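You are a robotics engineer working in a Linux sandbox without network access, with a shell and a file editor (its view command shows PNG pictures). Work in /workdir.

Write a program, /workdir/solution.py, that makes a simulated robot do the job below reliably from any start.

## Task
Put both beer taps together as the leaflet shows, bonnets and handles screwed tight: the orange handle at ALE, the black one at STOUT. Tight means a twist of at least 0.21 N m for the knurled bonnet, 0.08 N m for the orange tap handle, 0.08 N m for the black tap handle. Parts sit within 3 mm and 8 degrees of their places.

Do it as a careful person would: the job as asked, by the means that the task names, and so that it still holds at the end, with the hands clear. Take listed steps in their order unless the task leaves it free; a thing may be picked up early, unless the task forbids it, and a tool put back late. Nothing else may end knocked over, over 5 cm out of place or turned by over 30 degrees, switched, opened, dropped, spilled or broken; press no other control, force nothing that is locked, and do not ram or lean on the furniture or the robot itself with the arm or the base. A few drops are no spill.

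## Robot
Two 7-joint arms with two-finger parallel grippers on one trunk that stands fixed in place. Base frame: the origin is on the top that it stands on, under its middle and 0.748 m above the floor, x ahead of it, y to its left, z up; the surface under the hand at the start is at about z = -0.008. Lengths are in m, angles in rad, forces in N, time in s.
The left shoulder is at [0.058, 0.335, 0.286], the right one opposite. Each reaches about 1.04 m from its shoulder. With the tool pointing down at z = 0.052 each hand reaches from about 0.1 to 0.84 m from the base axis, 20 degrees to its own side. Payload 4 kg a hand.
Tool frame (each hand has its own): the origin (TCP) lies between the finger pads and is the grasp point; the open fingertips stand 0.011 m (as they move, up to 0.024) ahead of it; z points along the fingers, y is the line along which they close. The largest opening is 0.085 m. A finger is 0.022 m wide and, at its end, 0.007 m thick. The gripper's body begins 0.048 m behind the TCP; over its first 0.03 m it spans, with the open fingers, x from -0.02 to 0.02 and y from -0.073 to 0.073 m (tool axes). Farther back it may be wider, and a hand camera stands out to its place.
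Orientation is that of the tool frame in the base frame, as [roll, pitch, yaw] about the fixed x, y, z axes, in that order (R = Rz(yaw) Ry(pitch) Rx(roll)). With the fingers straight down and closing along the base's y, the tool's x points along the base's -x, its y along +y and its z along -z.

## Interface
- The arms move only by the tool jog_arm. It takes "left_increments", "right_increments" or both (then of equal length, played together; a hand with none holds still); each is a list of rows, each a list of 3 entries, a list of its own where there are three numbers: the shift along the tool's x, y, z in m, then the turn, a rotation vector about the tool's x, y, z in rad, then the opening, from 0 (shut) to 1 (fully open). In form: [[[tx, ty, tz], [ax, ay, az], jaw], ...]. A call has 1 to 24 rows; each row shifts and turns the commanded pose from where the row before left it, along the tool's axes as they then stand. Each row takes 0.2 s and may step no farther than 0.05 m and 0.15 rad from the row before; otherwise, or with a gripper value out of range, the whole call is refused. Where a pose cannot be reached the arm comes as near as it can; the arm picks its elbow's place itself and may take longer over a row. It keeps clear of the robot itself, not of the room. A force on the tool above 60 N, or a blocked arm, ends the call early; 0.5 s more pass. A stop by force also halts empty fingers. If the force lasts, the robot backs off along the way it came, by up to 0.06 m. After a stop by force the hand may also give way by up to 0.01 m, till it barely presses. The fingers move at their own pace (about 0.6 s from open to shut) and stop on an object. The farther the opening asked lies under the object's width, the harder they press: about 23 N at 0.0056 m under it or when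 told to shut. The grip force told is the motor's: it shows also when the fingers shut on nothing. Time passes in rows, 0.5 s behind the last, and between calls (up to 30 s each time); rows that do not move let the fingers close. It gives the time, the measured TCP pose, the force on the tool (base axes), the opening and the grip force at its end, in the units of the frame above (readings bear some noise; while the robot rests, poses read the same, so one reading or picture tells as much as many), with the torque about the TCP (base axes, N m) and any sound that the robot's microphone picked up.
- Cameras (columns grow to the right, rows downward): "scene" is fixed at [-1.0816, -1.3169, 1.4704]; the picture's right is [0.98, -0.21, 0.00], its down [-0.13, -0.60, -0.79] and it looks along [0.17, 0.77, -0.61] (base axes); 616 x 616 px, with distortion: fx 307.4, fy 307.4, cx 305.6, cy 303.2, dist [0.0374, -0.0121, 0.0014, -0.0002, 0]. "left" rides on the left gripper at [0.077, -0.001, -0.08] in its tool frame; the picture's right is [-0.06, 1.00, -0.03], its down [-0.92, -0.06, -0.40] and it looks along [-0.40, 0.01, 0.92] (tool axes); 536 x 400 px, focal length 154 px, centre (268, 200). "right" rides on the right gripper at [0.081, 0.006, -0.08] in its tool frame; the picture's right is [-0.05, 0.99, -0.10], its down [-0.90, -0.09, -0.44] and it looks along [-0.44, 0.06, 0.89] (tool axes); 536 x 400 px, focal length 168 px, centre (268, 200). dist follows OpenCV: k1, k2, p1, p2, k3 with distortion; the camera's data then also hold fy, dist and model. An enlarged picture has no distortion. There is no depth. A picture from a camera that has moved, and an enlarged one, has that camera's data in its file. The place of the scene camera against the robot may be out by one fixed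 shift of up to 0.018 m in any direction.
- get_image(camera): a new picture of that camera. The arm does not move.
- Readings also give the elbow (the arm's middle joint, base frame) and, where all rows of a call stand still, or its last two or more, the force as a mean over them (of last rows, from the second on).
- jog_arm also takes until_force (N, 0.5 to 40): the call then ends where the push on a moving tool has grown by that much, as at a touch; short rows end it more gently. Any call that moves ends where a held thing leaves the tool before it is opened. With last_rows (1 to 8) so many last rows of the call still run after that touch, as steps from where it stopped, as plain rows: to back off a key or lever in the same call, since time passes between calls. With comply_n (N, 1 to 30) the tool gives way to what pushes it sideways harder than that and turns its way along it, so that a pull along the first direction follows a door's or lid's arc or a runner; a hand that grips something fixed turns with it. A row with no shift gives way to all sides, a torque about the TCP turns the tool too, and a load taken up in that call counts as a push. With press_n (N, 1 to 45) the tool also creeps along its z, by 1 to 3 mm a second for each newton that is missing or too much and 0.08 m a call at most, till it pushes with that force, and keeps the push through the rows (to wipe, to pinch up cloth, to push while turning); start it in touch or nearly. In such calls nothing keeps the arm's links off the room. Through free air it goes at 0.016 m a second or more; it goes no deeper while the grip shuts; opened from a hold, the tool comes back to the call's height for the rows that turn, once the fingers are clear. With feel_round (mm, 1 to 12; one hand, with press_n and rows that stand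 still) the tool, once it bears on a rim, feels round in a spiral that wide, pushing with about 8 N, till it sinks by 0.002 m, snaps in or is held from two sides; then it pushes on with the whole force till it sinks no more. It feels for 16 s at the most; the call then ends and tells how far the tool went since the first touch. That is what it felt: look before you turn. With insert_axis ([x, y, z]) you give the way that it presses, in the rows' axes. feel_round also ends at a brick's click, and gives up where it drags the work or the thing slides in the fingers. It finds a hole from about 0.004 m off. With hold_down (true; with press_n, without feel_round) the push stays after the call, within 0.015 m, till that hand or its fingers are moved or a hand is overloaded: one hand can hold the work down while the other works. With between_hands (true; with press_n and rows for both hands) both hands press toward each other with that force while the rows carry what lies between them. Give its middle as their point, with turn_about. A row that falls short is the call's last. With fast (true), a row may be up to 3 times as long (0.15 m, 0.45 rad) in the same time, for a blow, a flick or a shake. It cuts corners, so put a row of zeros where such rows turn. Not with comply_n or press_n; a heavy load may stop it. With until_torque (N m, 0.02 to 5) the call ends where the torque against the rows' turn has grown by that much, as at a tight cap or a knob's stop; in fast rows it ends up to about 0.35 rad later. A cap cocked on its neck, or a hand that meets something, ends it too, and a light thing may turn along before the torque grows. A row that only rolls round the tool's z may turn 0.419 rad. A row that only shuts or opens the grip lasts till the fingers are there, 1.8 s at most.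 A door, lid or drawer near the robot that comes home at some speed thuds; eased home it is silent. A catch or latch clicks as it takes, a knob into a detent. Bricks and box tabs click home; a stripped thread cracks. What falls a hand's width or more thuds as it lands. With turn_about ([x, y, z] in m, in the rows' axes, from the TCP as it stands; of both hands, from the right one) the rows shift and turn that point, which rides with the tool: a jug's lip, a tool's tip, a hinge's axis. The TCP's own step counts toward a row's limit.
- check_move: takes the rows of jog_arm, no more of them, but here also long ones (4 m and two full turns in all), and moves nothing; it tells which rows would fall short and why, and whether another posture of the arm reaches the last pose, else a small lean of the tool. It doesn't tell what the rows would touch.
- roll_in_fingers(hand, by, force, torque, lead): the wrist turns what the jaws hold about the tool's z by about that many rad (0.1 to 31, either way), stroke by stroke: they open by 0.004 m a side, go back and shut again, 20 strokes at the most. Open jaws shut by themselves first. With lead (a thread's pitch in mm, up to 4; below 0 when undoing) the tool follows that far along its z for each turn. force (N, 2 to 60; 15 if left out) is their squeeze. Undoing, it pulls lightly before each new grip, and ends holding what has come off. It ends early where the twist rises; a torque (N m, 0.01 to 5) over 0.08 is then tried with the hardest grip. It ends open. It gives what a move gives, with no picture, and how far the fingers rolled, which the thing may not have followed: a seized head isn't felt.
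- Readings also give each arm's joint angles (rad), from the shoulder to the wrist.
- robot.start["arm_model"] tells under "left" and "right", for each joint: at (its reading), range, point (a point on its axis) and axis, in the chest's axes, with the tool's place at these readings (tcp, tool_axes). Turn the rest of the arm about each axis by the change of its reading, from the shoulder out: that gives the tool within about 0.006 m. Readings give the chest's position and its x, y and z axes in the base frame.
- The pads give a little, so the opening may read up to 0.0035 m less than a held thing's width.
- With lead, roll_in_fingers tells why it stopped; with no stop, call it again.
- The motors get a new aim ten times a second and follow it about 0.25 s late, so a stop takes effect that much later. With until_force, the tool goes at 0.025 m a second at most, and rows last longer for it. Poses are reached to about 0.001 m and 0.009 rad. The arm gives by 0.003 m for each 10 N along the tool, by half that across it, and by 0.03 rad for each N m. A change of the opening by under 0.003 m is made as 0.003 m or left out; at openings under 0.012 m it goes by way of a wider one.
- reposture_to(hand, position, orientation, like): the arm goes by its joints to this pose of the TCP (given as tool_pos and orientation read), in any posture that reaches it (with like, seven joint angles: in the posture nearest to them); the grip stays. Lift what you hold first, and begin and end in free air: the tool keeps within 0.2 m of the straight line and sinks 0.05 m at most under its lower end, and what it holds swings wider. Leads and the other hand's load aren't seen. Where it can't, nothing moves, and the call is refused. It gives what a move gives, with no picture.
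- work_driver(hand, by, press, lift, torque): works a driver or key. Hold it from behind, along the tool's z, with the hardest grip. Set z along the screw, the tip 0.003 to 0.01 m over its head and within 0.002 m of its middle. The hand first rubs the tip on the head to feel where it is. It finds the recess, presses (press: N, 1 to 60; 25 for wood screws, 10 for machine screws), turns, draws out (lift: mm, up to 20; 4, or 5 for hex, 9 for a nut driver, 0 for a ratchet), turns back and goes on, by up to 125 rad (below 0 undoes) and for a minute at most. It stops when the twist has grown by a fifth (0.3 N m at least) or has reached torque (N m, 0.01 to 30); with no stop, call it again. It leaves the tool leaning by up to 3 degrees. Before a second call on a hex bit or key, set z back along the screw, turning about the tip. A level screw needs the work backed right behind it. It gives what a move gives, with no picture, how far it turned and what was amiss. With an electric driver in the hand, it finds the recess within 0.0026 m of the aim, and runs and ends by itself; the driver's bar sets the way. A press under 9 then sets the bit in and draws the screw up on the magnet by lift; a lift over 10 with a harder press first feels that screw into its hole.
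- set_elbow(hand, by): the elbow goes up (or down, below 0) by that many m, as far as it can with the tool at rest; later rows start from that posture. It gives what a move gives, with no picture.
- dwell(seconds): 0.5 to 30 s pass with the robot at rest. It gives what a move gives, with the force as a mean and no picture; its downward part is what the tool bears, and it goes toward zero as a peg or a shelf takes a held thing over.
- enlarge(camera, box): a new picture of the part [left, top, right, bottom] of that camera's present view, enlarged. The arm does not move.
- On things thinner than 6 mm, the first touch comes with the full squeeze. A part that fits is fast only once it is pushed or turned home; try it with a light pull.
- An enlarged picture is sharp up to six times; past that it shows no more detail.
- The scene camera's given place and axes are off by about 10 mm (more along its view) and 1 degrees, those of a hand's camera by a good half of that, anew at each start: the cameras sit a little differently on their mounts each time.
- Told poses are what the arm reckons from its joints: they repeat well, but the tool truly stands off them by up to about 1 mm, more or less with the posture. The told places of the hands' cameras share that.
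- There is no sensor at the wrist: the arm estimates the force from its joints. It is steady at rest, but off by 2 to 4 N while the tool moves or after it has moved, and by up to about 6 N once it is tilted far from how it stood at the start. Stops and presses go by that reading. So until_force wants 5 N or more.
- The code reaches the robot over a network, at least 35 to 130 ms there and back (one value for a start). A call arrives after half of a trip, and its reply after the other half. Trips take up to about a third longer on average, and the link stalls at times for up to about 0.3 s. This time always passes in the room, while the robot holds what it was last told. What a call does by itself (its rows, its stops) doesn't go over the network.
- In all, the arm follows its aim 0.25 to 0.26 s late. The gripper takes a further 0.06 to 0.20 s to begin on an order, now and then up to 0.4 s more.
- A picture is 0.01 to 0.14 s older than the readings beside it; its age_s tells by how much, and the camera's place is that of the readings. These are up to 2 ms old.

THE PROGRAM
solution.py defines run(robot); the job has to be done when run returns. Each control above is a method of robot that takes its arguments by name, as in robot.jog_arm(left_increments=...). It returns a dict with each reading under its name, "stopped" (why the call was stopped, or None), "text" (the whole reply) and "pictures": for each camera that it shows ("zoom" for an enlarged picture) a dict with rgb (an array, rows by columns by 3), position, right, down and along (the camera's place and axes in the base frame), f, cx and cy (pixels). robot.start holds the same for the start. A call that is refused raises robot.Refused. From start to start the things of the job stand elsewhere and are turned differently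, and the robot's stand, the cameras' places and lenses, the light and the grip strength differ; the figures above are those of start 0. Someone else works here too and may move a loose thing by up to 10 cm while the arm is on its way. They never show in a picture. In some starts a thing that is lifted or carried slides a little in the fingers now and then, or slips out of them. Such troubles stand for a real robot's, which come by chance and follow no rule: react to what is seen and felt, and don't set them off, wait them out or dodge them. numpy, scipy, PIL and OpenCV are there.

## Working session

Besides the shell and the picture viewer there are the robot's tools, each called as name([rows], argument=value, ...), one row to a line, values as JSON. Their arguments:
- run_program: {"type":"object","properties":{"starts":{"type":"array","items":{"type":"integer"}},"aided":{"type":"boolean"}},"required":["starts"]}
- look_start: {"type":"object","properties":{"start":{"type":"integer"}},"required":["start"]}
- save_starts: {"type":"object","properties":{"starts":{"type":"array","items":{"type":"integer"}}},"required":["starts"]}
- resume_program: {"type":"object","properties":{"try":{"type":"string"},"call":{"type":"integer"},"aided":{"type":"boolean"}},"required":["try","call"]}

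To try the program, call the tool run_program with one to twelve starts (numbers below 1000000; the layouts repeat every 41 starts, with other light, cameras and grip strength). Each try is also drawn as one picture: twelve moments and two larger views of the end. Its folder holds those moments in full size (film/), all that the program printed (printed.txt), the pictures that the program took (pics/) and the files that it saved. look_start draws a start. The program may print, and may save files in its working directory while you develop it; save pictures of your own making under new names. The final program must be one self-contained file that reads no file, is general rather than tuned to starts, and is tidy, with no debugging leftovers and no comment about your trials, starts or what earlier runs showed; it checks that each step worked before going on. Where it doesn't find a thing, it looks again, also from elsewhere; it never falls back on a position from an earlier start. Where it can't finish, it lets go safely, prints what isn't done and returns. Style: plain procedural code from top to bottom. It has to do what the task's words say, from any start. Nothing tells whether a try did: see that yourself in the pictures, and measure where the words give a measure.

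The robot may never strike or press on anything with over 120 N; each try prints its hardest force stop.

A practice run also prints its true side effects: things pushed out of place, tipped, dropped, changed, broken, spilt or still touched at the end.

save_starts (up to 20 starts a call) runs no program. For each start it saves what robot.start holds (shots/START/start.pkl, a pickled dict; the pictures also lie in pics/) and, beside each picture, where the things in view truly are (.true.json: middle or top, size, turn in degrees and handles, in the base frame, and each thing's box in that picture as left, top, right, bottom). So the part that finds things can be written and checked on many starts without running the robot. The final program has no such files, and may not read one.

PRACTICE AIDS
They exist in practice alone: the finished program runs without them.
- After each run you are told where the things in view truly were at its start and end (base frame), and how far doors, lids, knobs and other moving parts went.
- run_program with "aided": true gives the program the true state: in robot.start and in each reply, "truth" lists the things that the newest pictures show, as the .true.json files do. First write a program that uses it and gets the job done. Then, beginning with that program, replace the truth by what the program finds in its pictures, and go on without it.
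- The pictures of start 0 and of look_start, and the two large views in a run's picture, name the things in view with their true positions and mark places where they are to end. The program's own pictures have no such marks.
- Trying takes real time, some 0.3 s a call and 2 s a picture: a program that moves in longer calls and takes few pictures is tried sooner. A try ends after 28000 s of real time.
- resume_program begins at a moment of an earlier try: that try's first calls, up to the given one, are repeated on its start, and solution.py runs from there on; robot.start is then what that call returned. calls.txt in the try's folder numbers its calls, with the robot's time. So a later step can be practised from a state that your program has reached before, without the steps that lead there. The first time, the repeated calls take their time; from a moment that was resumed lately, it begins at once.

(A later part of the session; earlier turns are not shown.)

```bash
cd /workdir && cat src/f_find.py src/g_scene.py
```

```text
# ---------------------------------------------------------------- searching

PLAN = 768
LEAST_SCORE = {"lever": 0.3, "washer": 0.52, "bonnet": 0.4, "collar": 0.52,
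               "orange handle": 0.3, "black handle": 0.3}


def plan_of(views, solids):
    """The edges in views from one eye, laid on the table at 1 mm a cell.

    Each cell holds its edge's doubled direction as a complex number no longer than 1.
    """
    eye = eye_of(views[0])[0]
    ticks = (np.arange(PLAN) - (PLAN - 1) / 2) * MM
    points = eye * [1, 1, 0] + ticks[None, :, None] * X + ticks[:, None, None] * Y
    field, shows = np.zeros((PLAN, PLAN), np.complex64), np.zeros((PLAN, PLAN), np.float32)
    for view in views:
        pixels = project(view, points)
        image, inside = sample(view.image, pixels), in_picture(view, pixels, 1)
        rise = cv2.Sobel(image, -1, 1, 0, scale=0.125) + 1j * cv2.Sobel(image, -1, 0, 1, scale=0.125)
        rise = np.sum(rise[inside] ** 2, axis=1)
        field[inside], shows[inside] = rise / (np.abs(rise) + (3 * view.grain) ** 2), 1
    probes = points[3::6, 3::6].reshape(-1, 3)
    free = ~hidden(solids + views[0].blockers, eye, probes + 0.02 / eye[2] * (eye - probes))
    shows *= np.kron(free.reshape(PLAN // 6, -1), np.ones((6, 6)))
    return Record(eye=eye, field=field, shows=shows)


def agreement(plans, thing, headings, cell):
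    """For each cell of each plan: how well both halves of an outline suit it, and at what heading."""
    cells = PLAN // cell
    fields = fft2([plan.field.reshape(cells, cell, cells, cell).mean(axis=(1, 3)) for plan in plans])
    waves = np.fft.fftfreq(cells).astype(np.float32)
    fields *= np.exp(-8 * (waves ** 2 + waves[:, None] ** 2))
    axes, height = thing.pose[1], np.mean([plan.eye[2] for plan in plans])
    points, tangents = (part @ axes.T @ [1, 1j, 0] for part in outline(thing.kind, axes.T @ [1, 2, 2000]))
    points *= thing.size * height / (height - face_height(thing) - 5 * MM) / MM / cell
    best, best_heading = np.zeros((2, *fields.shape), np.float32)
    for heading in headings:
        spots, stamps = points * np.exp(1j * heading), np.zeros((2, cells, cells), np.complex64)
        np.add.at(stamps, tuple(np.rint([points.real > 0, spots.imag, spots.real]).astype(int)),
                  -2 * (tangents * np.exp(1j * heading)) ** 2 / len(points))
        score = np.minimum(*(ifft2(fields * np.conj(half)).real for half in fft2(stamps)))
        best_heading[score > best] = heading
        best = np.maximum(best, score)
    return np.stack([best, best_heading, [plan.shows[::cell, ::cell] for plan in plans]], axis=-1)


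def face_height(thing):
    """The height of the outline that a thing shows from above."""
    place, axes = thing.pose
    return place[2] + np.median(outline(thing.kind, axes.T @ [1, 2, 2000])[0] @ axes[2]) * thing.size


def matches(plans, thing, headings, lifts, cell, count):
    """The poses, lifted and turned, in which a thing's outline suits all the plans best."""
    eyes = np.array([plan.eye[:2] for plan in plans])
    corner, step = eyes.min(axis=0) - 0.36, cell * MM
    shape = tuple(int(n) for n in (np.ptp(eyes, axis=0) + 0.72) / step)
    maps = agreement(plans, thing, headings, cell)
    best = np.zeros((3, *shape[::-1]), np.float32)
    for lift in lifts:
        total, seen, top, heading = np.zeros((4, *shape[::-1]), np.float32)
        for plan, one in zip(plans, maps):
            grown = plan.eye[2] / (plan.eye[2] - face_height(thing) - lift)
            start = (corner - plan.eye[:2]) * grown / step + (len(one) - 1) / 2
            score, turned, shows = cv2.split(cv2.warpAffine(
                one, np.column_stack([grown * np.eye(2), start]), shape, flags=cv2.WARP_INVERSE_MAP))
            score *= shows
            heading, top = np.where(score > top, turned, heading), np.maximum(score, top)
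            total, seen = total + score, seen + shows
        total /= seen + 0.5
        best = np.where(total > best[0], [total, heading, np.full_like(total, lift)], best)
    rows, columns = np.nonzero((best[0] > 0.05) & (best[0] == cv2.dilate(best[0], np.ones((15, 15)))))
    found = []
    for k in np.argsort(-best[0, rows, columns])[:count]:
        score, heading, lift = best[:, rows[k], columns[k]]
        place = np.array([*(corner + step * np.array([columns[k], rows[k]])), thing.pose[0][2] + lift])
        found.append(placed(thing, (place, turn(heading * Z) @ thing.pose[1])))
        found[-1].rough = score
    return found


def warmth(thing, marks, views, solids):
    """How much more red than blue a thing shows at some marks, glints aside."""
    points, found = thing.pose[0] + marks @ thing.pose[1].T * thing.size, [0.0]
    for view in views:
        pixels = project(view, points)
        red, green, blue = sample(view.rgb, pixels[None])[0].T + 1.0
        shows = in_picture(view, pixels) & ~hidden(solids + view.blockers, eye_of(view)[0], points)
        found += list(((red - blue) / (red + blue))[shows & (green < 235)])
    return np.median(found)


def colours_suit(part, views, solids):
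    """Whether a part shows brass, orange, or neither, where it should."""
    def warm(radius, heights):
        return warmth(part, np.vstack([circle(radius, z, 8)[0] for z in heights]), views, solids)

    if part.kind in HANDLES:
        orange = warm(5, range(-25, 40, 8)) > 0.48
        return orange == (part.kind == "orange handle") and warm(5, (-46, -42)) > 0.42
    if part.kind == "lever":
        return warm(2, range(-12, 28, 5)) > 0.42
    brass = warm(7, [HALF_HEIGHT[part.kind] * part.pose[1][2, 2]]) > 0.3
    return part.kind == "bonnet" or brass == (part.kind == "collar")


def is_lying(part):
    return abs(part.pose[1][2, 2]) < 0.7


def variants(part):
    """Other readings of the same edges: leaning, higher or lower, or upside down."""
    place, axes = part.pose
    if is_lying(part):
        return [placed(part, (place + lift * Z, turn(tilt * np.cross(Z, axes[:, 2])) @ axes))
                for lift, tilt in ((0.008, 0), (-0.006, 0), (0.004, -0.2), (0.004, 0.2))]
    foot = HALF_HEIGHT[part.kind] * part.size * Z
    leans = [placed(part, (place - foot + turn(0.1 * way) @ foot, turn(0.1 * way) @ axes))
             for way in (X, -X, Y, -Y)]
    return [placed(part, (place, axes @ turn(np.pi * X)))] if part.kind == "bonnet" else leans


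def fit_part(part, views, solids, reach=0.003):
    """The part fitted where it lies. Its score is 0 if it hardly shows or has no room there."""
    freedom = [0.005, 0.005, 0.005, *(0.2 * (1 - part.pose[1][:, 2] ** 2)), 0]
    best = fit(part, views, reach, freedom, solids)
    for _ in range(2):
        if best.score < 0.55:
            others = [fit(guess, views, reach, freedom, solids) for guess in variants(part)]
            part = best = best_of([best] + others)
    if best.seen < 0.8 or distance(solids, best.pose[0]) < (-0.008 if part.kind in BOARD_SEAT else 0.001):
        best.score = 0
    return best


def resting_poses(job, kind):
    """The ways in which a kind of part can rest on the table, each with the headings to try."""
    half, radius = HALF_HEIGHT[kind], max(r for r, _ in SECTION[kind])
    if kind in HANDLES or kind == "lever":
        ways = [(1.55, 0.9 * radius, np.arange(0, 2 * np.pi, 0.09))]
    else:
        ways = [(tilt, half, [0]) for tilt in ((0, np.pi) if kind == "bonnet" else (0,))]
        ways.append((np.pi / 2, radius, np.arange(0, 2 * np.pi, 0.2)))
    return [(Record(kind=kind, size=job.size, pose=((job.table + height * job.size) * Z, turn(tilt * X))),
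             headings) for tilt, height, headings in ways]


def find_boards(job, plans, views):
    """Puts the drying boards that show on the map, with the levers and washers on them."""
    lying = Record(kind="board", size=job.size, pose=((job.table + BOARD * job.size) * Z, np.eye(3)))
    seats = []
    for guess in matches(plans, lying, np.arange(0, np.pi, 0.05), [0], 3, 4):
        board = fit(guess, views, 0.004, [0.004, 0.004, 0.0005, 0, 0, 0.05, 0], job.fixed)
        if board.score < 0.65 or board.seen < 1:
            continue
        known = [thing for thing in job.things
                 if thing.kind == "board" and length(thing.pose[0] - board.pose[0]) < 0.115]
        ways = []
        for half in (0, np.pi):
            way = placed(board, (board.pose[0], board.pose[1] @ turn(half * Z)))
            way.seats = [Record(kind=kind, size=job.size,
                                pose=compose(way.pose, (seat * job.size, turn(np.pi / 2 * Z))))
                         for kind, seat in BOARD_SEAT.items()]
            way.score = sum(fit_part(seat, views, job.fixed).score for seat in way.seats)
            way.score += sum(0.1 * thing.pose[1][:, 0] @ way.pose[1][:, 0] for thing in known)
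            ways.append(way)
        job.things = [thing for thing in job.things if not among(thing, known)] + [best_of(ways)]
        seats += best_of(ways).seats
    return seats


def loose_parts(job, kinds=SECTION):
    fitted = [part for tap in job.taps for part in tap.parts.values()]
    return [thing for thing in job.things if thing.kind in kinds and not among(thing, fitted)]


def forget(job, gone):
    job.things = [thing for thing in job.things if thing is not gone]


def find_parts(job, stations):
    """Takes parts that have gone off the map, and puts the missing ones on it where they show."""
    plans = [plan_of(views, job.fixed) for views in stations]
    views = sum(stations, [])
    seats = find_boards(job, plans, views)
    for part in loose_parts(job):
        found = fit_part(part, views, scenery(job, part))
        if found.seen > 1.5 and found.score < LEAST_SCORE[part.kind]:
            forget(job, part)
    for kind in (*HANDLES, "lever", "washer", "collar", "bonnet"):
        wanted = (1 if kind in HANDLES else 2) - sum(thing.kind == kind for thing in job.things)
        if wanted < 1:
            continue
        searches = (matches(plans, thing, headings, np.arange(0, 0.024, 0.003), 2, 6)
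                    for thing, headings in resting_poses(job, kind))
        for guesses in chain([[seat for seat in seats if seat.kind == kind]], searches):
            solids = scenery(job)
            found = [fit_part(guess, views, solids) for guess in guesses if colours_suit(guess, views, solids)]
            for part in sorted(found, key=lambda part: -part.score):
                taken = any(length(thing.pose[0] - part.pose[0]) < 0.008 for thing in job.things
                            if thing.kind in SECTION)
                if wanted and not taken and part.score > LEAST_SCORE[kind]:
                    job.things.append(part)
                    wanted -= 1
            if not wanted:
                break


# ---------------------------------------------------------------- getting to know the bench

def find_label(views):
    """The label, if it shows, with its x axis toward the stand's back plate."""
    label = Record(kind="label", size=MM, pose=BASE)
    guesses = matches([plan_of(views, [])], label, np.arange(0, np.pi, 0.04), [0], 3, 6)
    label = best_of([fit(guess, views, 0.008, [0.01, 0.01, 0, 0, 0, 0.1, 0.06]) for guess in guesses])
    if label.score < 0.66 or label.seen < 0.7:
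        return None
    stands = [Record(kind="stand", size=label.size, pose=(label.pose[0], label.pose[1] @ turn(half * Z)))
              for half in (0, np.pi)]
    stand = best_of([fit(stand, views, 0.006, [0.003, 0.003, 0.003, 0, 0, 0.01, 0.01]) for stand in stands])
    return Record(kind="label", size=label.size, pose=(label.pose[0], stand.pose[1]))


def find_leaflet(stand, views):
    """The leaflet: a light sheet that leans somewhere behind the stand."""
    points = outline("leaflet", Z)[0][::5] * MM
    inward = 0.03 * unit(points.mean(axis=0) - points)
    ahead, aside = np.meshgrid(np.arange(0.15, 0.55, 0.0125), np.arange(-0.4, 0.4, 0.02))
    places = stand.pose[0] + (ahead.reshape(-1, 1) * X + aside.reshape(-1, 1) * Y
                              - PLATE * MM * Z) @ stand.pose[1].T
    guesses = []
    for heading in np.arange(-0.6, 0.61, 0.06):
        axes, score = stand.pose[1] @ turn(heading * Z), 0
        for view in views:
            pixels = [project(view, places[:, None] + (points + way) @ axes.T) for way in (inward, -inward)]
            inner, outer = (sample(view.image, some).min(axis=2) for some in pixels)
            shows = in_picture(view, pixels[0]) & in_picture(view, pixels[1])
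            score += np.mean(np.tanh((inner - outer - 1) / 2) * shows, axis=1)
        guesses.append(Record(kind="leaflet", size=MM, pose=(places[score.argmax()], axes), score=score.max()))
    guesses.sort(key=lambda guess: -guess.score)
    return best_of([fit(guess, views, 0.03, [0.02, 0.02, 0, 0, 0, 0.1, 0.06]) for guess in guesses[:4]])


def wall_behind(stand, leaflet):
    """Where the wall may begin: behind both the leaflet and the robot's shoulders."""
    ahead = unit(stand.pose[1][:, 0] + leaflet.pose[1][:, 0])
    begins = max(leaflet.pose[0] @ ahead + 0.09, *(shoulder(hand) @ ahead + 0.12 for hand in HANDS))
    return box((begins * ahead, swing(X, ahead)), (0, -1500, -100), (300, 1500, 1500))


def calibrate_camera(job, arm, label):
    """Looks at the label with the hand turned six ways, to learn how the camera sits."""
    views = []
    for _ in range(3):
        rolls = np.linspace(2.4, -2.4, 6) * np.copysign(1, wrist_roll(job, arm))
        for roll, lean, far in zip(rolls, (0.4, -0.4) * 3, (0.26, 0.38, 0.26) * 2):
            if go_look(job, arm, label.pose[0], far, 0.4, roll, lean, views[-2:]):
                views.append(snap_at(job, arm, label, 0.03))
        seen = label
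        for offsets in ((-0.014, 0, 0.014), (0,)):
            guesses = [placed(seen, shifted(seen.pose, seen.pose[1] @ [x, y, 0]))
                       for x in offsets for y in offsets]
            rough = [best_of(fit(guess, [view], 0.008, [0.01, 0.01, 0.01, 0, 0, 0.05, 0]) for guess in guesses)
                     for view in views]
            sightings = [(view, fit(guess, [view], 0.002, [0.01, 0.01, 0.01, 0.02, 0.02, 0.1, 0]))
                         for view, guess in zip(views, rough)]
            sightings = [(view, found) for view, found in sightings if found.score > 0.72]
            if len(sightings) > 2:
                seen = calibrate(arm.lens, sightings)
        if len(sightings) > 4 and seen.misfit < 1.5:
            return seen
    return None


def survey(job, arm, shift=0.0):
    """Views from three stations over an arm's half of the bench."""
    places = [job.stand.pose[0] + job.stand.pose[1] @ [x + shift, y * (1 + 3 * shift) + shift, 0]
              for x in (-0.02, 0.2) for y in (-0.32, 0, 0.32)]
    places.sort(key=lambda place: SIDE[arm.hand] * place[1])
    return [snap_around(job, arm, place) for place in places[3:] if go_look(job, arm, place, 0.41, 0)]


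def find_stand(job, arm):
    """Looks over the bench from high up till the label shows, and finds the leaflet behind it."""
    wides = list(job.first_views)
    for x, y in ((0.2, 0), (0.4, 0.1), (0.17, 0.17), (0.17, -0.17), (0.42, -0.15), (0.42, 0.35)):
        place = np.array([x, y, 0])
        if go_look(job, arm, place, 0.44, 0, roll=2.2):
            wides.append(snap(job, arm))
            label = find_label(snap_around(job, arm, place))
            if label:
                return label, find_leaflet(label, wides)
    return None, None


def map_stand(job, label, leaflet):
    job.stand = Record(kind="stand", pose=label.pose, size=label.size)
    job.size, job.table = label.size, label.pose[0][2] - PLATE * label.size
    job.fixed = ROBOT_BODY + solids_of(job.stand) + solids_of(leaflet)


def slab(top):
    return box(BASE, (-1, -1.5, -0.1), (1.5, 1.5, top), 1)


def learn_bench(job):
    """Finds the stand, calibrates both hand cameras and puts the parts on the map."""
    job.keep_out = [slab(0.3), box(BASE, (600, -900, 0), (900, 900, 900))]
    for arm in job.arms.values():
        move(job, arm, shifted(arm.aim, max(0.39 - arm.aim[0][2], 0) * Z))
    first = job.arms["left"]
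    use(job, first)
    travel(job, first, ready_pose(first))
    reposture(job, first, ready_pose(first))
    label, leaflet = find_stand(job, first)
    if not label:
        return False
    map_stand(job, label, leaflet)
    job.keep_out = [slab(0.12), wall_behind(label, leaflet)]
    stations = []
    for arm in job.arms.values():
        use(job, arm)
        label = calibrate_camera(job, arm, label)
        if not label:
            return False
        map_stand(job, label, leaflet)
        stations += survey(job, arm)
    job.keep_out[0] = slab(job.table)
    job.keep_out += solids_of(placed(leaflet, compose(leaflet.pose, (0.012 * (Z - X), BASE[1]))))
    ale, stout = sorted(NECKS, key=lambda neck: -warmth(
        label, rectangle(-10, 10, -35, 35, 0)[0] + neck[1] * Y, sum(stations, []), []))
    job.taps = [Record(name=name, handle=handle, parts={}, jammed=False, kind="neck", size=job.size,
                       pose=compose(label.pose, (neck * job.size, BASE[1])))
                for name, handle, neck in zip(("ALE", "STOUT"), HANDLES, (ale, stout))]
    find_parts(job, stations)
    return True


def look_near(job, arm, place):
    """Brings the map up to date around a place."""
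    place = place * [1, 1, 0] + job.table * Z
    stations = []
    for _ in range(3):
        if go_look(job, arm, place, 0.34, 0.35, after=[views[0] for views in stations]):
            stations.append(snap_around(job, arm, place))
    if stations:
        find_parts(job, stations)


def look_everywhere(job, shift):
    stations = []
    for arm in sorted(job.arms.values(), key=lambda arm: arm.parked):
        use(job, arm)
        stations += survey(job, arm, shift)
    if stations:
        find_parts(job, stations)
```

```bash
cd /workdir && cat src/h_grip.py src/i_fit.py src/y_job.py
```

```text
# ---------------------------------------------------------------- taking hold

# Where a part can be held, best first: the height on its axis, its width there and how far
# the fingertips reach past that spot (mm), and the fingers' angle to the axis (degrees).
HANDLE_HOLDS = [(36, 26.5, 12, 0), (-12, 20.5, 7, 90), (0, 22.5, 7, 90), (-28, 19, 7, 90), (-42, 19, 7, 90)]
HOLDS = {
    "lever": [(12, 7.8, 8, 0), (25, 7.8, 5, 0), (7, 7.8, 3.5, 90)],
    "washer": [(0, 19.7, 3, 0), (0, 19.7, 3, 180)],
    "bonnet": [(0, 29.2, 4, 0), (0, 29.2, 4, 180)],
    "collar": [(0, 18.1, 3.4, 0), (0, 18.1, 3.4, 180)],
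    "orange handle": HANDLE_HOLDS,
    "black handle": HANDLE_HOLDS,
}

# How high the middle of a part stands over the tap's neck once it is home, in mm.
HOME = {"lever": 3.7, "washer": 2.5, "bonnet": 0.8, "collar": 14.2, "orange handle": 72.0, "black handle": 72.0}
APPROACH = 0.055


def grips(part, pointing):
    """Ways to hold a part with the tool pointing about this way, each with a way to draw back."""
    place, axis = part.pose[0], part.pose[1][:, 2]
    level = unit(np.cross(Z + 1e-6 * X, axis))
    frame = np.column_stack([np.cross(level, axis), level, axis])
    found = []
    for tilt, spin in product(range(-165, 181, 15), range(0, 360, 15)):
        axes = frame @ turn(np.radians(spin) * Z) @ DOWN @ turn(np.radians(tilt) * Y)
        lean = angle(axes[:, 2], pointing)
        ways = [-axes[:, 2], -pointing] if lean > 0.1 and part.kind not in BOARD_SEAT else [-pointing]
        for rank, (at, width, depth, meeting) in enumerate(HOLDS[part.kind]):
            askew = abs(abs(tilt) - meeting)
            if lean > 0.85 or askew > (0 if part.kind in HANDLES and not meeting else 45):
                continue
            ring = part.kind in ("washer", "bonnet", "collar")
            asides, shares = ((0, -7, 7), (1, 0.65, 0.3, 0)) if ring else ((0,), (1, 0.7, 0.4))
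            for aside, share in product(asides, shares):
                spot = np.array([aside * MM, 0, fingertip(width * part.size) - share * depth * part.size])
                pose = place + at * part.size * axis - axes @ spot, axes
                cost = 0.3 * rank + askew / 20 + 2 * lean + abs(aside) / 8 + 2 * (1 - share)
                found += [Record(pose=pose, width=width * part.size, gap=width * part.size + play * MM,
                                 way=way, cost=cost + (14 - play) / 10) for way in ways for play in (14, 7)]
    return found


def as_load(part, pose):
    """A part in the axes of the tool that holds it; a plain ring has its top toward the hand."""
    place, axes = compose(invert(pose), part.pose)
    if part.kind in ("washer", "collar") and axes[2, 2] > 0:
        axes = axes @ turn(np.pi * X)
    return placed(part, (place, axes))


def heading_over(job, arm, tap, load):
    """The axes in which a hand can bring its load down on a tap; None if it can't."""
    if angle(load.pose[1][:, 2], -Z) > (0.2 if load.kind in HANDLES else 0.85):
        return None
    headings = tap.pose[1] @ turn(np.radians(range(0, 360, 180 if load.kind == "lever" else 10))[:, None] * Z)
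    place = tap.pose[0] + (HOME[load.kind] + 6) * job.size * Z
    places, axes = stacked([compose((place, heading), invert(load.pose)) for heading in headings])
    spare = np.minimum(slack(arm.hand, places, axes), slack(arm.hand, places + 0.07 * Z, axes))
    room = clearance(arm.hand, scenery(job) + job.keep_out, places, axes, 0.04)
    rolls = posture(arm.hand, places, axes)[0][:, 6]
    wanted = -2.6 if load.kind in TIGHT else np.clip(wrist_roll(job, arm), -1.5, 1.5)
    cost = np.where((spare > 0.08) & (room > 2 * MM), np.abs(rolls - wanted) - 400 * np.minimum(room, 0.006), 99)
    return headings[cost.argmin()] if cost.min() < 99 else None


def free_grips(job, arm, part, pointing, solids):
    """The grips on a part that an arm can reach and that leave room for its hand, cheapest first."""
    options = grips(part, pointing)
    if not options:
        return
    places, axes = stacked([grip.pose for grip in options])
    hovers = places + APPROACH * np.array([grip.way for grip in options])
    spare = np.minimum(slack(arm.hand, places, axes), slack(arm.hand, hovers, axes))
    costs = np.array([grip.cost for grip in options]) + 3 * np.maximum(0.25 - spare, 0)
    costs += 0.02 * np.abs(posture(arm.hand, places, axes)[0][:, 6])
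    for hand, (place, turned) in job.failed_grips:
        alike = np.sum(axes * turned, axis=(1, 2)) > 2.7
        costs += (hand == arm.hand) * (length(places - place) < 0.04) * (0.7 + 1.5 * alike)
    order = [k for k in np.argsort(costs, kind="stable") if spare[k] > 0.06]
    for first in range(0, len(order), 120):
        some, room = order[first:first + 120], {}
        for gap in {options[k].gap for k in some}:
            same = [k for k in some if options[k].gap == gap]
            room.update(zip(same, clearance(arm.hand, solids, places[same], axes[same], gap)))
        yield from (Record(**{**vars(options[k]), "cost": costs[k]}) for k in some if room[k] > 0.7 * MM)


def best_grip(job, arm, part, tap=None, pointing=-Z):
    """The surest grip with a clear way to it; with a tap, one in which the part can go on that tap."""
    solids = scenery(job, part) + job.keep_out
    if job.arms[OTHER[arm.hand]].load:
        solids = obstacles(job, arm)
    backs = np.array([0.004, 0.012, 0.024, 0.038, APPROACH])[:, None]
    best = None
    for grip in free_grips(job, arm, part, pointing, solids):
        if best and grip.cost >= best.cost:
            break
        place, axes = grip.pose
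        steps = np.vstack([backs * grip.way, APPROACH * grip.way + backs[2::2] * Z])
        room = clearance(arm.hand, solids, place + steps, np.array([axes] * len(steps)), grip.gap).min()
        if (room < MM or distance(job.fixed, part.pose[0] + steps).min() < 5 * MM
                or clearance(arm.hand, solids, *stacked([grip.pose]), grip.width + 1.5 * MM) < 0.7 * MM):
            continue
        eye = place + APPROACH * grip.way + axes @ arm.lens.pose[0]
        grip.cost += 0.5 * max(4.5 - room / MM, 0) + 0.5 * hidden(solids, eye, part.pose[0][None])[0]
        if (not best or grip.cost < best.cost) and (
                not tap or heading_over(job, arm, tap, as_load(part, grip.pose)) is not None):
            best = grip
    return best


def still_holds(job, arm):
    if arm.load and finger_gap(job, arm) < arm.load.width - 4.5 * MM:
        arm.load = None
    return bool(arm.load)


def see_load(job, arm, view):
    """Measures how a part sits in the fingers. False if it doesn't show there."""
    part, axes = carried(job, arm), tool_pose(job, arm)[1]
    pad = tool_pose(job, arm)[0] + 0.018 * axes[:, 2]
    fits = []
    for tilt, slide in product((0, 0.15, -0.15), (0, 0.004)):
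        swung = turn(tilt * axes[:, 1])
        guess = placed(part, (pad + swung @ (part.pose[0] - pad) - slide * Z, swung @ part.pose[1]))
        fits.append(fit(guess, [view], 0.002, [0.002, 0.001, 0.0006, 0.01, 0.05, 0.01, 0.004], axes=axes))
        if fits[-1].score > LEAST_SCORE[part.kind] + 0.12:
            break
    found = best_of(fits)
    if found.score < 0.75 * LEAST_SCORE[part.kind]:
        return False
    arm.load.pose = compose(invert(tool_pose(job, arm)), found.pose)
    return True


def grasp(job, arm, part, grip):
    """Goes over a part, checks that it is still there, and shuts the fingers on it."""
    arm.gap = grip.gap
    hover = shifted(grip.pose, APPROACH * grip.way)
    job.failed_grips.append((arm.hand, grip.pose))
    if not travel(job, arm, hover, [grip.pose]):
        return False
    found = fit(part, [snap_at(job, arm, part)], 0.003, [0.003, 0.003, 0, 0.01, 0.01, 0.03, 0],
                obstacles(job, arm, part), grip.pose[1])
    if found.seen < 0.4:
        found = part
    elif found.score < 0.7 * LEAST_SCORE[part.kind]:
        return False
    goal = shifted(grip.pose, found.pose[0] - part.pose[0])
    settle(job, arm, goal, until_force=8)
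    if length(tool_pose(job, arm)[0] - goal[0]) < 2.5 * MM:
        set_gap(job, arm, 0)
        if -4.5 * MM < finger_gap(job, arm) - grip.width < 3 * MM:
            load = as_load(found, tool_pose(job, arm))
            place, axes = load.pose
            load.pose = place * [1, 0, 1], swing(axes[:, 2], unit(axes[:, 2] * [1, 0, 1])) @ axes
            load.width, arm.load = finger_gap(job, arm), load
            job.failed_grips.pop()
            return True
        set_gap(job, arm, grip.gap)
    move(job, arm, hover, 0.015)
    return False


def pick(job, arm, part, grip):
    if not grasp(job, arm, part, grip):
        return False
    forget(job, part)
    move(job, arm, shifted(arm.aim, APPROACH * grip.way), 0.007)
    return still_holds(job, arm) and see_load(job, arm, snap_at(job, arm, carried(job, arm)))


def let_go(job, arm, way=Z):
    """Opens the fingers and draws the hand back."""
    arm.load = None
    set_gap(job, arm, finger_gap(job, arm) + 0.012)
    move(job, arm, shifted(arm.aim, 0.06 * way), 0.015)


def lay_down(job, arm):
    """Sets a hand's load on a free spot of the table, between the things that stand on it."""
    anchors = np.array([thing.pose[0] for thing in job.things + [job.stand]] + [shoulder(hand) for hand in HANDS])
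    spots = np.vstack([anchors + share * (anchor - anchors) for anchor in anchors for share in (0.25, 0.5)])
    spots[:, 2] = job.table + 0.01
    roll = np.clip(wrist_roll(job, arm), -2, 2)
    axes = rolled(arm.hand, spots, np.tile(-Z, (len(spots), 1)), roll)
    cost = length(spots - arm.aim[0]) - 20 * distance(scenery(job), spots, 0.09)
    cost += 9 * (slack(arm.hand, spots, axes) < 0.15)
    hang = arm.load.pose[0][2] + HALF_HEIGHT[arm.load.kind] * job.size * abs(arm.load.pose[1][2, 2])
    for k in np.argsort(cost)[:40:4]:
        if travel(job, arm, (spots[k] + (hang + 0.03) * Z, axes[k])) or not still_holds(job, arm):
            break
    if still_holds(job, arm):
        move(job, arm, shifted(arm.aim, (job.table + hang - arm.aim[0][2]) * Z), 0.003, until_force=6)
    let_go(job, arm)


def hand_over(job, giver, tap):
    """Passes a part to the other hand, which takes it by its top."""
    taker = job.arms[OTHER[giver.hand]]
    axis = turn(SIDE[giver.hand] * angle(giver.load.pose[1][:, 2], -Z) / 2 * X) @ Z
    for spot in np.array([(0.33, 0, 0.38), (0.3, 0, 0.46), (0.36, 0, 0.52)]):
        poses = [compose((spot, swing(Z, axis) @ turn(spin * Z)), invert(giver.load.pose))
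                 for spin in np.arange(36) * np.pi / 18]
        pose = min(poses, key=lambda pose: angle(pose[1][:, 2], axis * [1, 1, -1])
                   - 3 * min(slack(giver.hand, *pose), 0.2) + 0.05 * abs(posture(giver.hand, *pose)[0][6]))
        if not still_holds(job, giver):
            return False
        use(job, giver)
        if not travel(job, giver, pose) or not see_load(job, giver, snap_at(job, giver, carried(job, giver))):
            continue
        part = carried(job, giver)
        grip = best_grip(job, taker, part, tap, -axis)
        if grip:
            wake(job, taker)
            if grasp(job, taker, part, grip):
                let_go(job, giver, -giver.aim[1][:, 2])
                use(job, taker)
                return still_holds(job, taker)
    return False


def tidy_up(job, arm):
    """After a mishap: puts down what is still in a hand and looks what lies where."""
    for holder in job.arms.values():
        if still_holds(job, holder):
            arm = holder
            use(job, arm)
            lay_down(job, arm)
    place = arm.aim[0]
    use(job, arm)
    look_near(job, arm, place)


def plan_pick(job, parts, tap):
    """The cheapest choice of part, arm and grip; None if there is no grip on any of the parts."""
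    plans = []
    for part, arm in product(parts, job.arms.values()):
        passed_on = part.kind in (*HANDLES, "lever") and is_lying(part)
        passed_on |= part.kind == "bonnet" and part.pose[1][2, 2] < -0.7
        grip = best_grip(job, arm, part, None if passed_on else tap)
        if grip:
            far = length(part.pose[0] - shoulder(arm.hand))
            plans.append(Record(part=part, arm=arm, grip=grip, passed_on=passed_on,
                                cost=grip.cost + 0.3 * arm.parked + 8 * max(far - 0.55, 0)))
    return min(plans, key=lambda plan: plan.cost, default=None)


def inspect(job, arm, part):
    """Measures a part closely. If it is gone, looks for it round about."""
    found = fit_part(part, close_views(job, arm, part, 0.45), scenery(job, part))
    if found.score < 0.8 * LEAST_SCORE[part.kind]:
        forget(job, part)
        look_near(job, arm, part.pose[0])
        return False
    place, axes = found.pose
    upright = np.sign(axes[2, 2]) * Z
    part.pose = place, swing(axes[:, 2], upright) @ axes if angle(axes[:, 2], upright) < 0.04 else axes
    return True


def take(job, parts, tap):
    """Picks up one of some parts after a close look. Gives the arm that holds it, if any."""
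    plan = plan_pick(job, parts, tap)
    if not plan:
        return None
    use(job, plan.arm)
    plan = inspect(job, plan.arm, plan.part) and plan_pick(job, [plan.part], tap)
    if not plan:
        return None
    use(job, plan.arm)
    if pick(job, plan.arm, plan.part, plan.grip):
        if not (tap and plan.passed_on):
            return plan.arm
        if hand_over(job, plan.arm, tap):
            return job.arms[OTHER[plan.arm.hand]]
    if not among(plan.part, job.things):
        tidy_up(job, plan.arm)
    return None


def set_aside(job, parts):
    """Moves the first of some parts that can be gripped, and looks at the spot it has left."""
    for part in parts:
        arm = take(job, [part], None)
        if arm:
            tidy_up(job, arm)
            look_near(job, arm, part.pose[0])
            return


def fetch(job, tap, kind, attempt):
    """Gets a part into a hand that can fit it on a tap. Gives that arm, if any."""
    if not loose_parts(job, [kind]):
        look_everywhere(job, (0.05, -0.05, 0.0)[attempt % 3])
    for handle in HANDLES:
        if not loose_parts(job, [kind]) and handle not in job.looked_under:
            job.looked_under.append(handle)
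            set_aside(job, loose_parts(job, [handle]))
    parts = loose_parts(job, [kind])
    if parts and not plan_pick(job, parts, tap):
        apart = [(distance(solids_of(other), parts[0].pose[0], 0.06), other)
                 for other in loose_parts(job) if other is not parts[0]]
        set_aside(job, [other for far, other in sorted(apart, key=lambda pair: pair[0]) if far < 0.06])
    return take(job, loose_parts(job, [kind]), tap)


# ---------------------------------------------------------------- fitting parts on a tap

# The twist, in N m, that counts as tight, and the threads' pitch in mm.
TIGHT = {"bonnet": 0.21, "orange handle": 0.08, "black handle": 0.08}
PITCH = 1.5


def end_of(part, way):
    return part.pose[0] + way * HALF_HEIGHT[part.kind] * part.size * part.pose[1][:, 2]


def rise(tap, part):
    """How far a part stands over its place on a tap."""
    return part.pose[0][2] - tap.pose[0][2] - HOME[part.kind] * tap.size


def line_up(job, arm, tap, aside):
    """Holds a part's lower end just over the neck or stem, by a picture that shows both."""
    def over(target, height):
        mouth = end_of(target, 1) if target.kind == "lever" else target.pose[0]
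        middle = mouth + (height + HALF_HEIGHT[arm.load.kind] * job.size) * Z
        return compose((middle, heading), invert(arm.load.pose))

    target, heading = tap.parts.get("lever", tap), heading_over(job, arm, tap, arm.load)
    if heading is None or not travel(job, arm, over(target, 0.035), [over(target, 0)]):
        return False
    view = snap_at(job, arm, carried(job, arm), 0.03)
    if not still_holds(job, arm) or not see_load(job, arm, view):
        return False
    found = fit(target, [view], 0.002, [0.002, 0.002, 0, 0.004, 0.004, 0, 0],
                scenery(job, target) + solids_of(carried(job, arm)))
    if found.score < 0.35 or length(found.pose[0] - target.pose[0]) > 3 * MM:
        found = target
    goal = over(found, 0.003)
    settle(job, arm, shifted(goal, goal[1] @ aside * [1, 1, 0]), end_of(arm.load, -1))
    return still_holds(job, arm)


def twist(job, arm, angles, **options):
    """Turns a hand clockwise about its load's upright axis, through these angles."""
    middle, (place, axes) = compose(arm.aim, arm.load.pose)[0], arm.aim
    turns = turn(-np.array(angles)[:, None] * Z)
    return jog(job, arm, [(middle + one @ (place - middle), one @ axes) for one in turns], **options)


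def find_slot(job, arm, tap):
    """Turns a lever to and fro under a light push till its tang drops into the slot."""
    down = (-Z @ arm.aim[1]).tolist()
    way = -np.copysign(0.4, wrist_roll(job, arm))
    for by in (0.15, -0.3, 0.15) + (way,) * 8:
        if rise(tap, carried(job, arm)) < 2 * MM:
            return
        twist(job, arm, np.linspace(0, by, 12), press_n=5, insert_axis=down)


def put_on(job, arm, tap):
    """Lowers a part into the neck or over the stem and lets go. False if it didn't go on."""
    for x, y in ((0, 0), (0, 0), (1, 0), (-1, 0), (0, 1), (0, -1), (2, 0), (-2, 0)):
        if not line_up(job, arm, tap, np.array([x, y, 0]) * MM):
            return False
        before = rise(tap, carried(job, arm))
        move(job, arm, shifted(arm.aim, -(before + 1.5 * MM) * Z), 0.002, until_force=6)
        if not still_holds(job, arm):
            return False
        if before - rise(tap, carried(job, arm)) > 7 * MM:
            break
        move(job, arm, shifted(arm.aim, 0.03 * Z), 0.01)
    else:
        return False
    if arm.load.kind == "lever":
        find_slot(job, arm, tap)
    elif arm.load.kind in TIGHT and angle(arm.aim[1][:, 2], -Z) < 0.1 and rise(tap, carried(job, arm)) < 0.009:
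        start_thread(job, arm)
    let_go(job, arm)
    return True


def start_thread(job, arm):
    """One long turn of the wrist under a light push."""
    angles = np.arange(0, min(2.7 - wrist_roll(job, arm), 5.2), 0.22)
    if len(angles) > 1:
        twist(job, arm, angles, press_n=4, until_torque=0.25)


def see_on_tap(job, arm, tap, kind):
    """The part as it sits on a tap, home or higher up; None if it isn't there."""
    home = Record(kind=kind, size=job.size, pose=shifted(tap.pose, HOME[kind] * job.size * Z))
    standing_in = placed(home, shifted(home.pose, 0.006 * Z))
    job.things.append(standing_in)
    views = close_views(job, arm, standing_in, 0.7, 0.025)
    forget(job, standing_in)
    fits = []
    for lift in np.arange(0, 0.036, 0.005):
        fits.append(fit(placed(home, shifted(home.pose, lift * Z)), views, 0.003,
                        [0.002, 0.002, 0.004, 0.05, 0.05, 0, 0], scenery(job)))
    found = best_of(fits)
    return found if found.score > LEAST_SCORE[kind] and rise(tap, found) > -3 * MM else None


def grip_on_tap(job, arm, part):
    """Takes a part that sits on a tap from straight above, with the wrist wound back."""
    at, width, depth, _ = np.array(HOLDS[part.kind][0]) * job.size
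    place = part.pose[0] + at * part.pose[1][:, 2] + (fingertip(width) - depth) * Z
    return any(grasp(job, arm, part, Record(pose=(place, rolled(arm.hand, place, -Z, roll)), width=width,
                                            gap=width + 0.012, way=Z)) for roll in (-2.6, -1.6, 0.0))


def roll_part(job, arm, by, torque):
    job.reading = job.robot.roll_in_fingers(hand=arm.hand, by=by, force=20, torque=torque,
                                            lead=float(np.copysign(PITCH, by)))
    arm.aim, arm.gap = tool_pose(job, arm), finger_gap(job, arm)
    return job.reading["stopped"]


def tighten(job, arm):
    """Turns a part against its seat in short pulls. True once it has twice borne the twist it needs.

    The twist is read at rest, as the drop in the wrist's moment when the fingers open.
    """
    def roll(*angles):
        jog(job, arm, [(arm.aim[0], arm.aim[1] @ turn(by * Z)) for by in angles])
        return job.reading[arm.hand + "_moment"][2]

    need, borne = TIGHT[arm.load.kind], [0]
    roll(*np.arange(0, min(0.5 - wrist_roll(job, arm), 0) - 0.1, -0.3))
    for pulls in range(22):
        arm.gap = 0
        held = roll(0, 0.095)
        arm.gap = arm.load.width + 0.007
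        borne.append(held - roll(0))
        if sorted(borne)[-2] > need + (0.04 if pulls < 12 else 0):
            return True
        if pulls > 6 and max(borne) < 0.6 * need:
            break
    return False


def screw_home(job, arm, tap, part):
    """Screws a part down till it is tight, and sees that it is home; a cocked one is undone first."""
    kind, cocked = part.kind, False
    for _ in range(4):
        job.things.append(part)
        gripped = grip_on_tap(job, arm, part)
        forget(job, part)
        tight = False
        if gripped and cocked:
            roll_part(job, arm, -9, 0.4)
        elif gripped:
            start_thread(job, arm)
            for _ in range(3):
                if roll_part(job, arm, 10, TIGHT[kind] + 0.05):
                    tight = tighten(job, arm)
                    break
        if gripped:
            let_go(job, arm)
        part = see_on_tap(job, arm, tap, kind)
        if not part:
            return None
        if tight and rise(tap, part) < 2.2 * MM:
            return part
        cocked = tight
    job.things.append(part)
    tap.jammed = True
    return None


def install(job, tap, kind):
    """Fetches a part and fits it on a tap, again if need be, till it is seen to be home."""
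    for attempt in range(8):
        arm = fetch(job, tap, kind, attempt)
        if not arm:
            continue
        went_on = put_on(job, arm, tap)
        place, part = arm.aim[0], None
        if went_on or not still_holds(job, arm):
            part = see_on_tap(job, arm, tap, kind)
        if part and kind in TIGHT and rise(tap, part) < 0.01:
            part = screw_home(job, arm, tap, part)
        if tap.jammed:
            return False
        if still_holds(job, arm):
            tidy_up(job, arm)
        elif not part:
            look_near(job, arm, place)
        else:
            job.things.append(part)
            if rise(tap, part) < 2.2 * MM and angle(part.pose[1][:, 2], Z) < np.radians(7):
                tap.parts[kind] = part
                return True
    return False


# ---------------------------------------------------------------- the job

STEPS = ("lever", "washer", "bonnet", "collar", "handle")


def new_job(robot):
    job = Record(robot=robot, reading=robot.start, arms={}, things=[], fixed=list(ROBOT_BODY),
                 keep_out=[], taps=[], failed_grips=[], looked_under=[])
    for hand in HANDS:
        arm = job.arms[hand] = Record(hand=hand, gap=WIDEST, load=None, parked=False)
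        arm.aim = tool_pose(job, arm)
        picture = robot.start["pictures"][hand]
        told = compose(invert(arm.aim), camera_pose(picture))
        arm.lens = Record(told=told, pose=told, f=picture["f"],
                          frame=np.array(picture["rgb"].shape[1::-1], float))
    job.first_views = [view_of(job, arm, robot.start["pictures"][hand]) for hand, arm in job.arms.items()]
    return job


def assemble(job):
    """Follows the leaflet, each step on both taps, and stops at the first part that won't go on."""
    for step, tap in product(STEPS, job.taps):
        if not install(job, tap, tap.handle if step == "handle" else step):
            return


def stand_clear(job):
    for arm in job.arms.values():
        if still_holds(job, arm):
            lay_down(job, arm)
        if not arm.parked and not travel(job, arm, ready_pose(arm)):
            move(job, arm, shifted(arm.aim, max(0.35 - arm.aim[0][2], 0) * Z), 0.02)


def report(job):
    if not job.taps:
        print("Not done: the stand with the taps was not found.")
    for tap in job.taps:
        missing = STEPS[len(tap.parts):]
        print(f"Not done at {tap.name}: {', '.join(missing)}." if missing else f"{tap.name} is put together.")


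def run(robot):
    job = new_job(robot)
    try:
        if learn_bench(job):
            assemble(job)
    except robot.Refused as refusal:
        print("The robot refused a move:", refusal)
    stand_clear(job)
    report(job)
```

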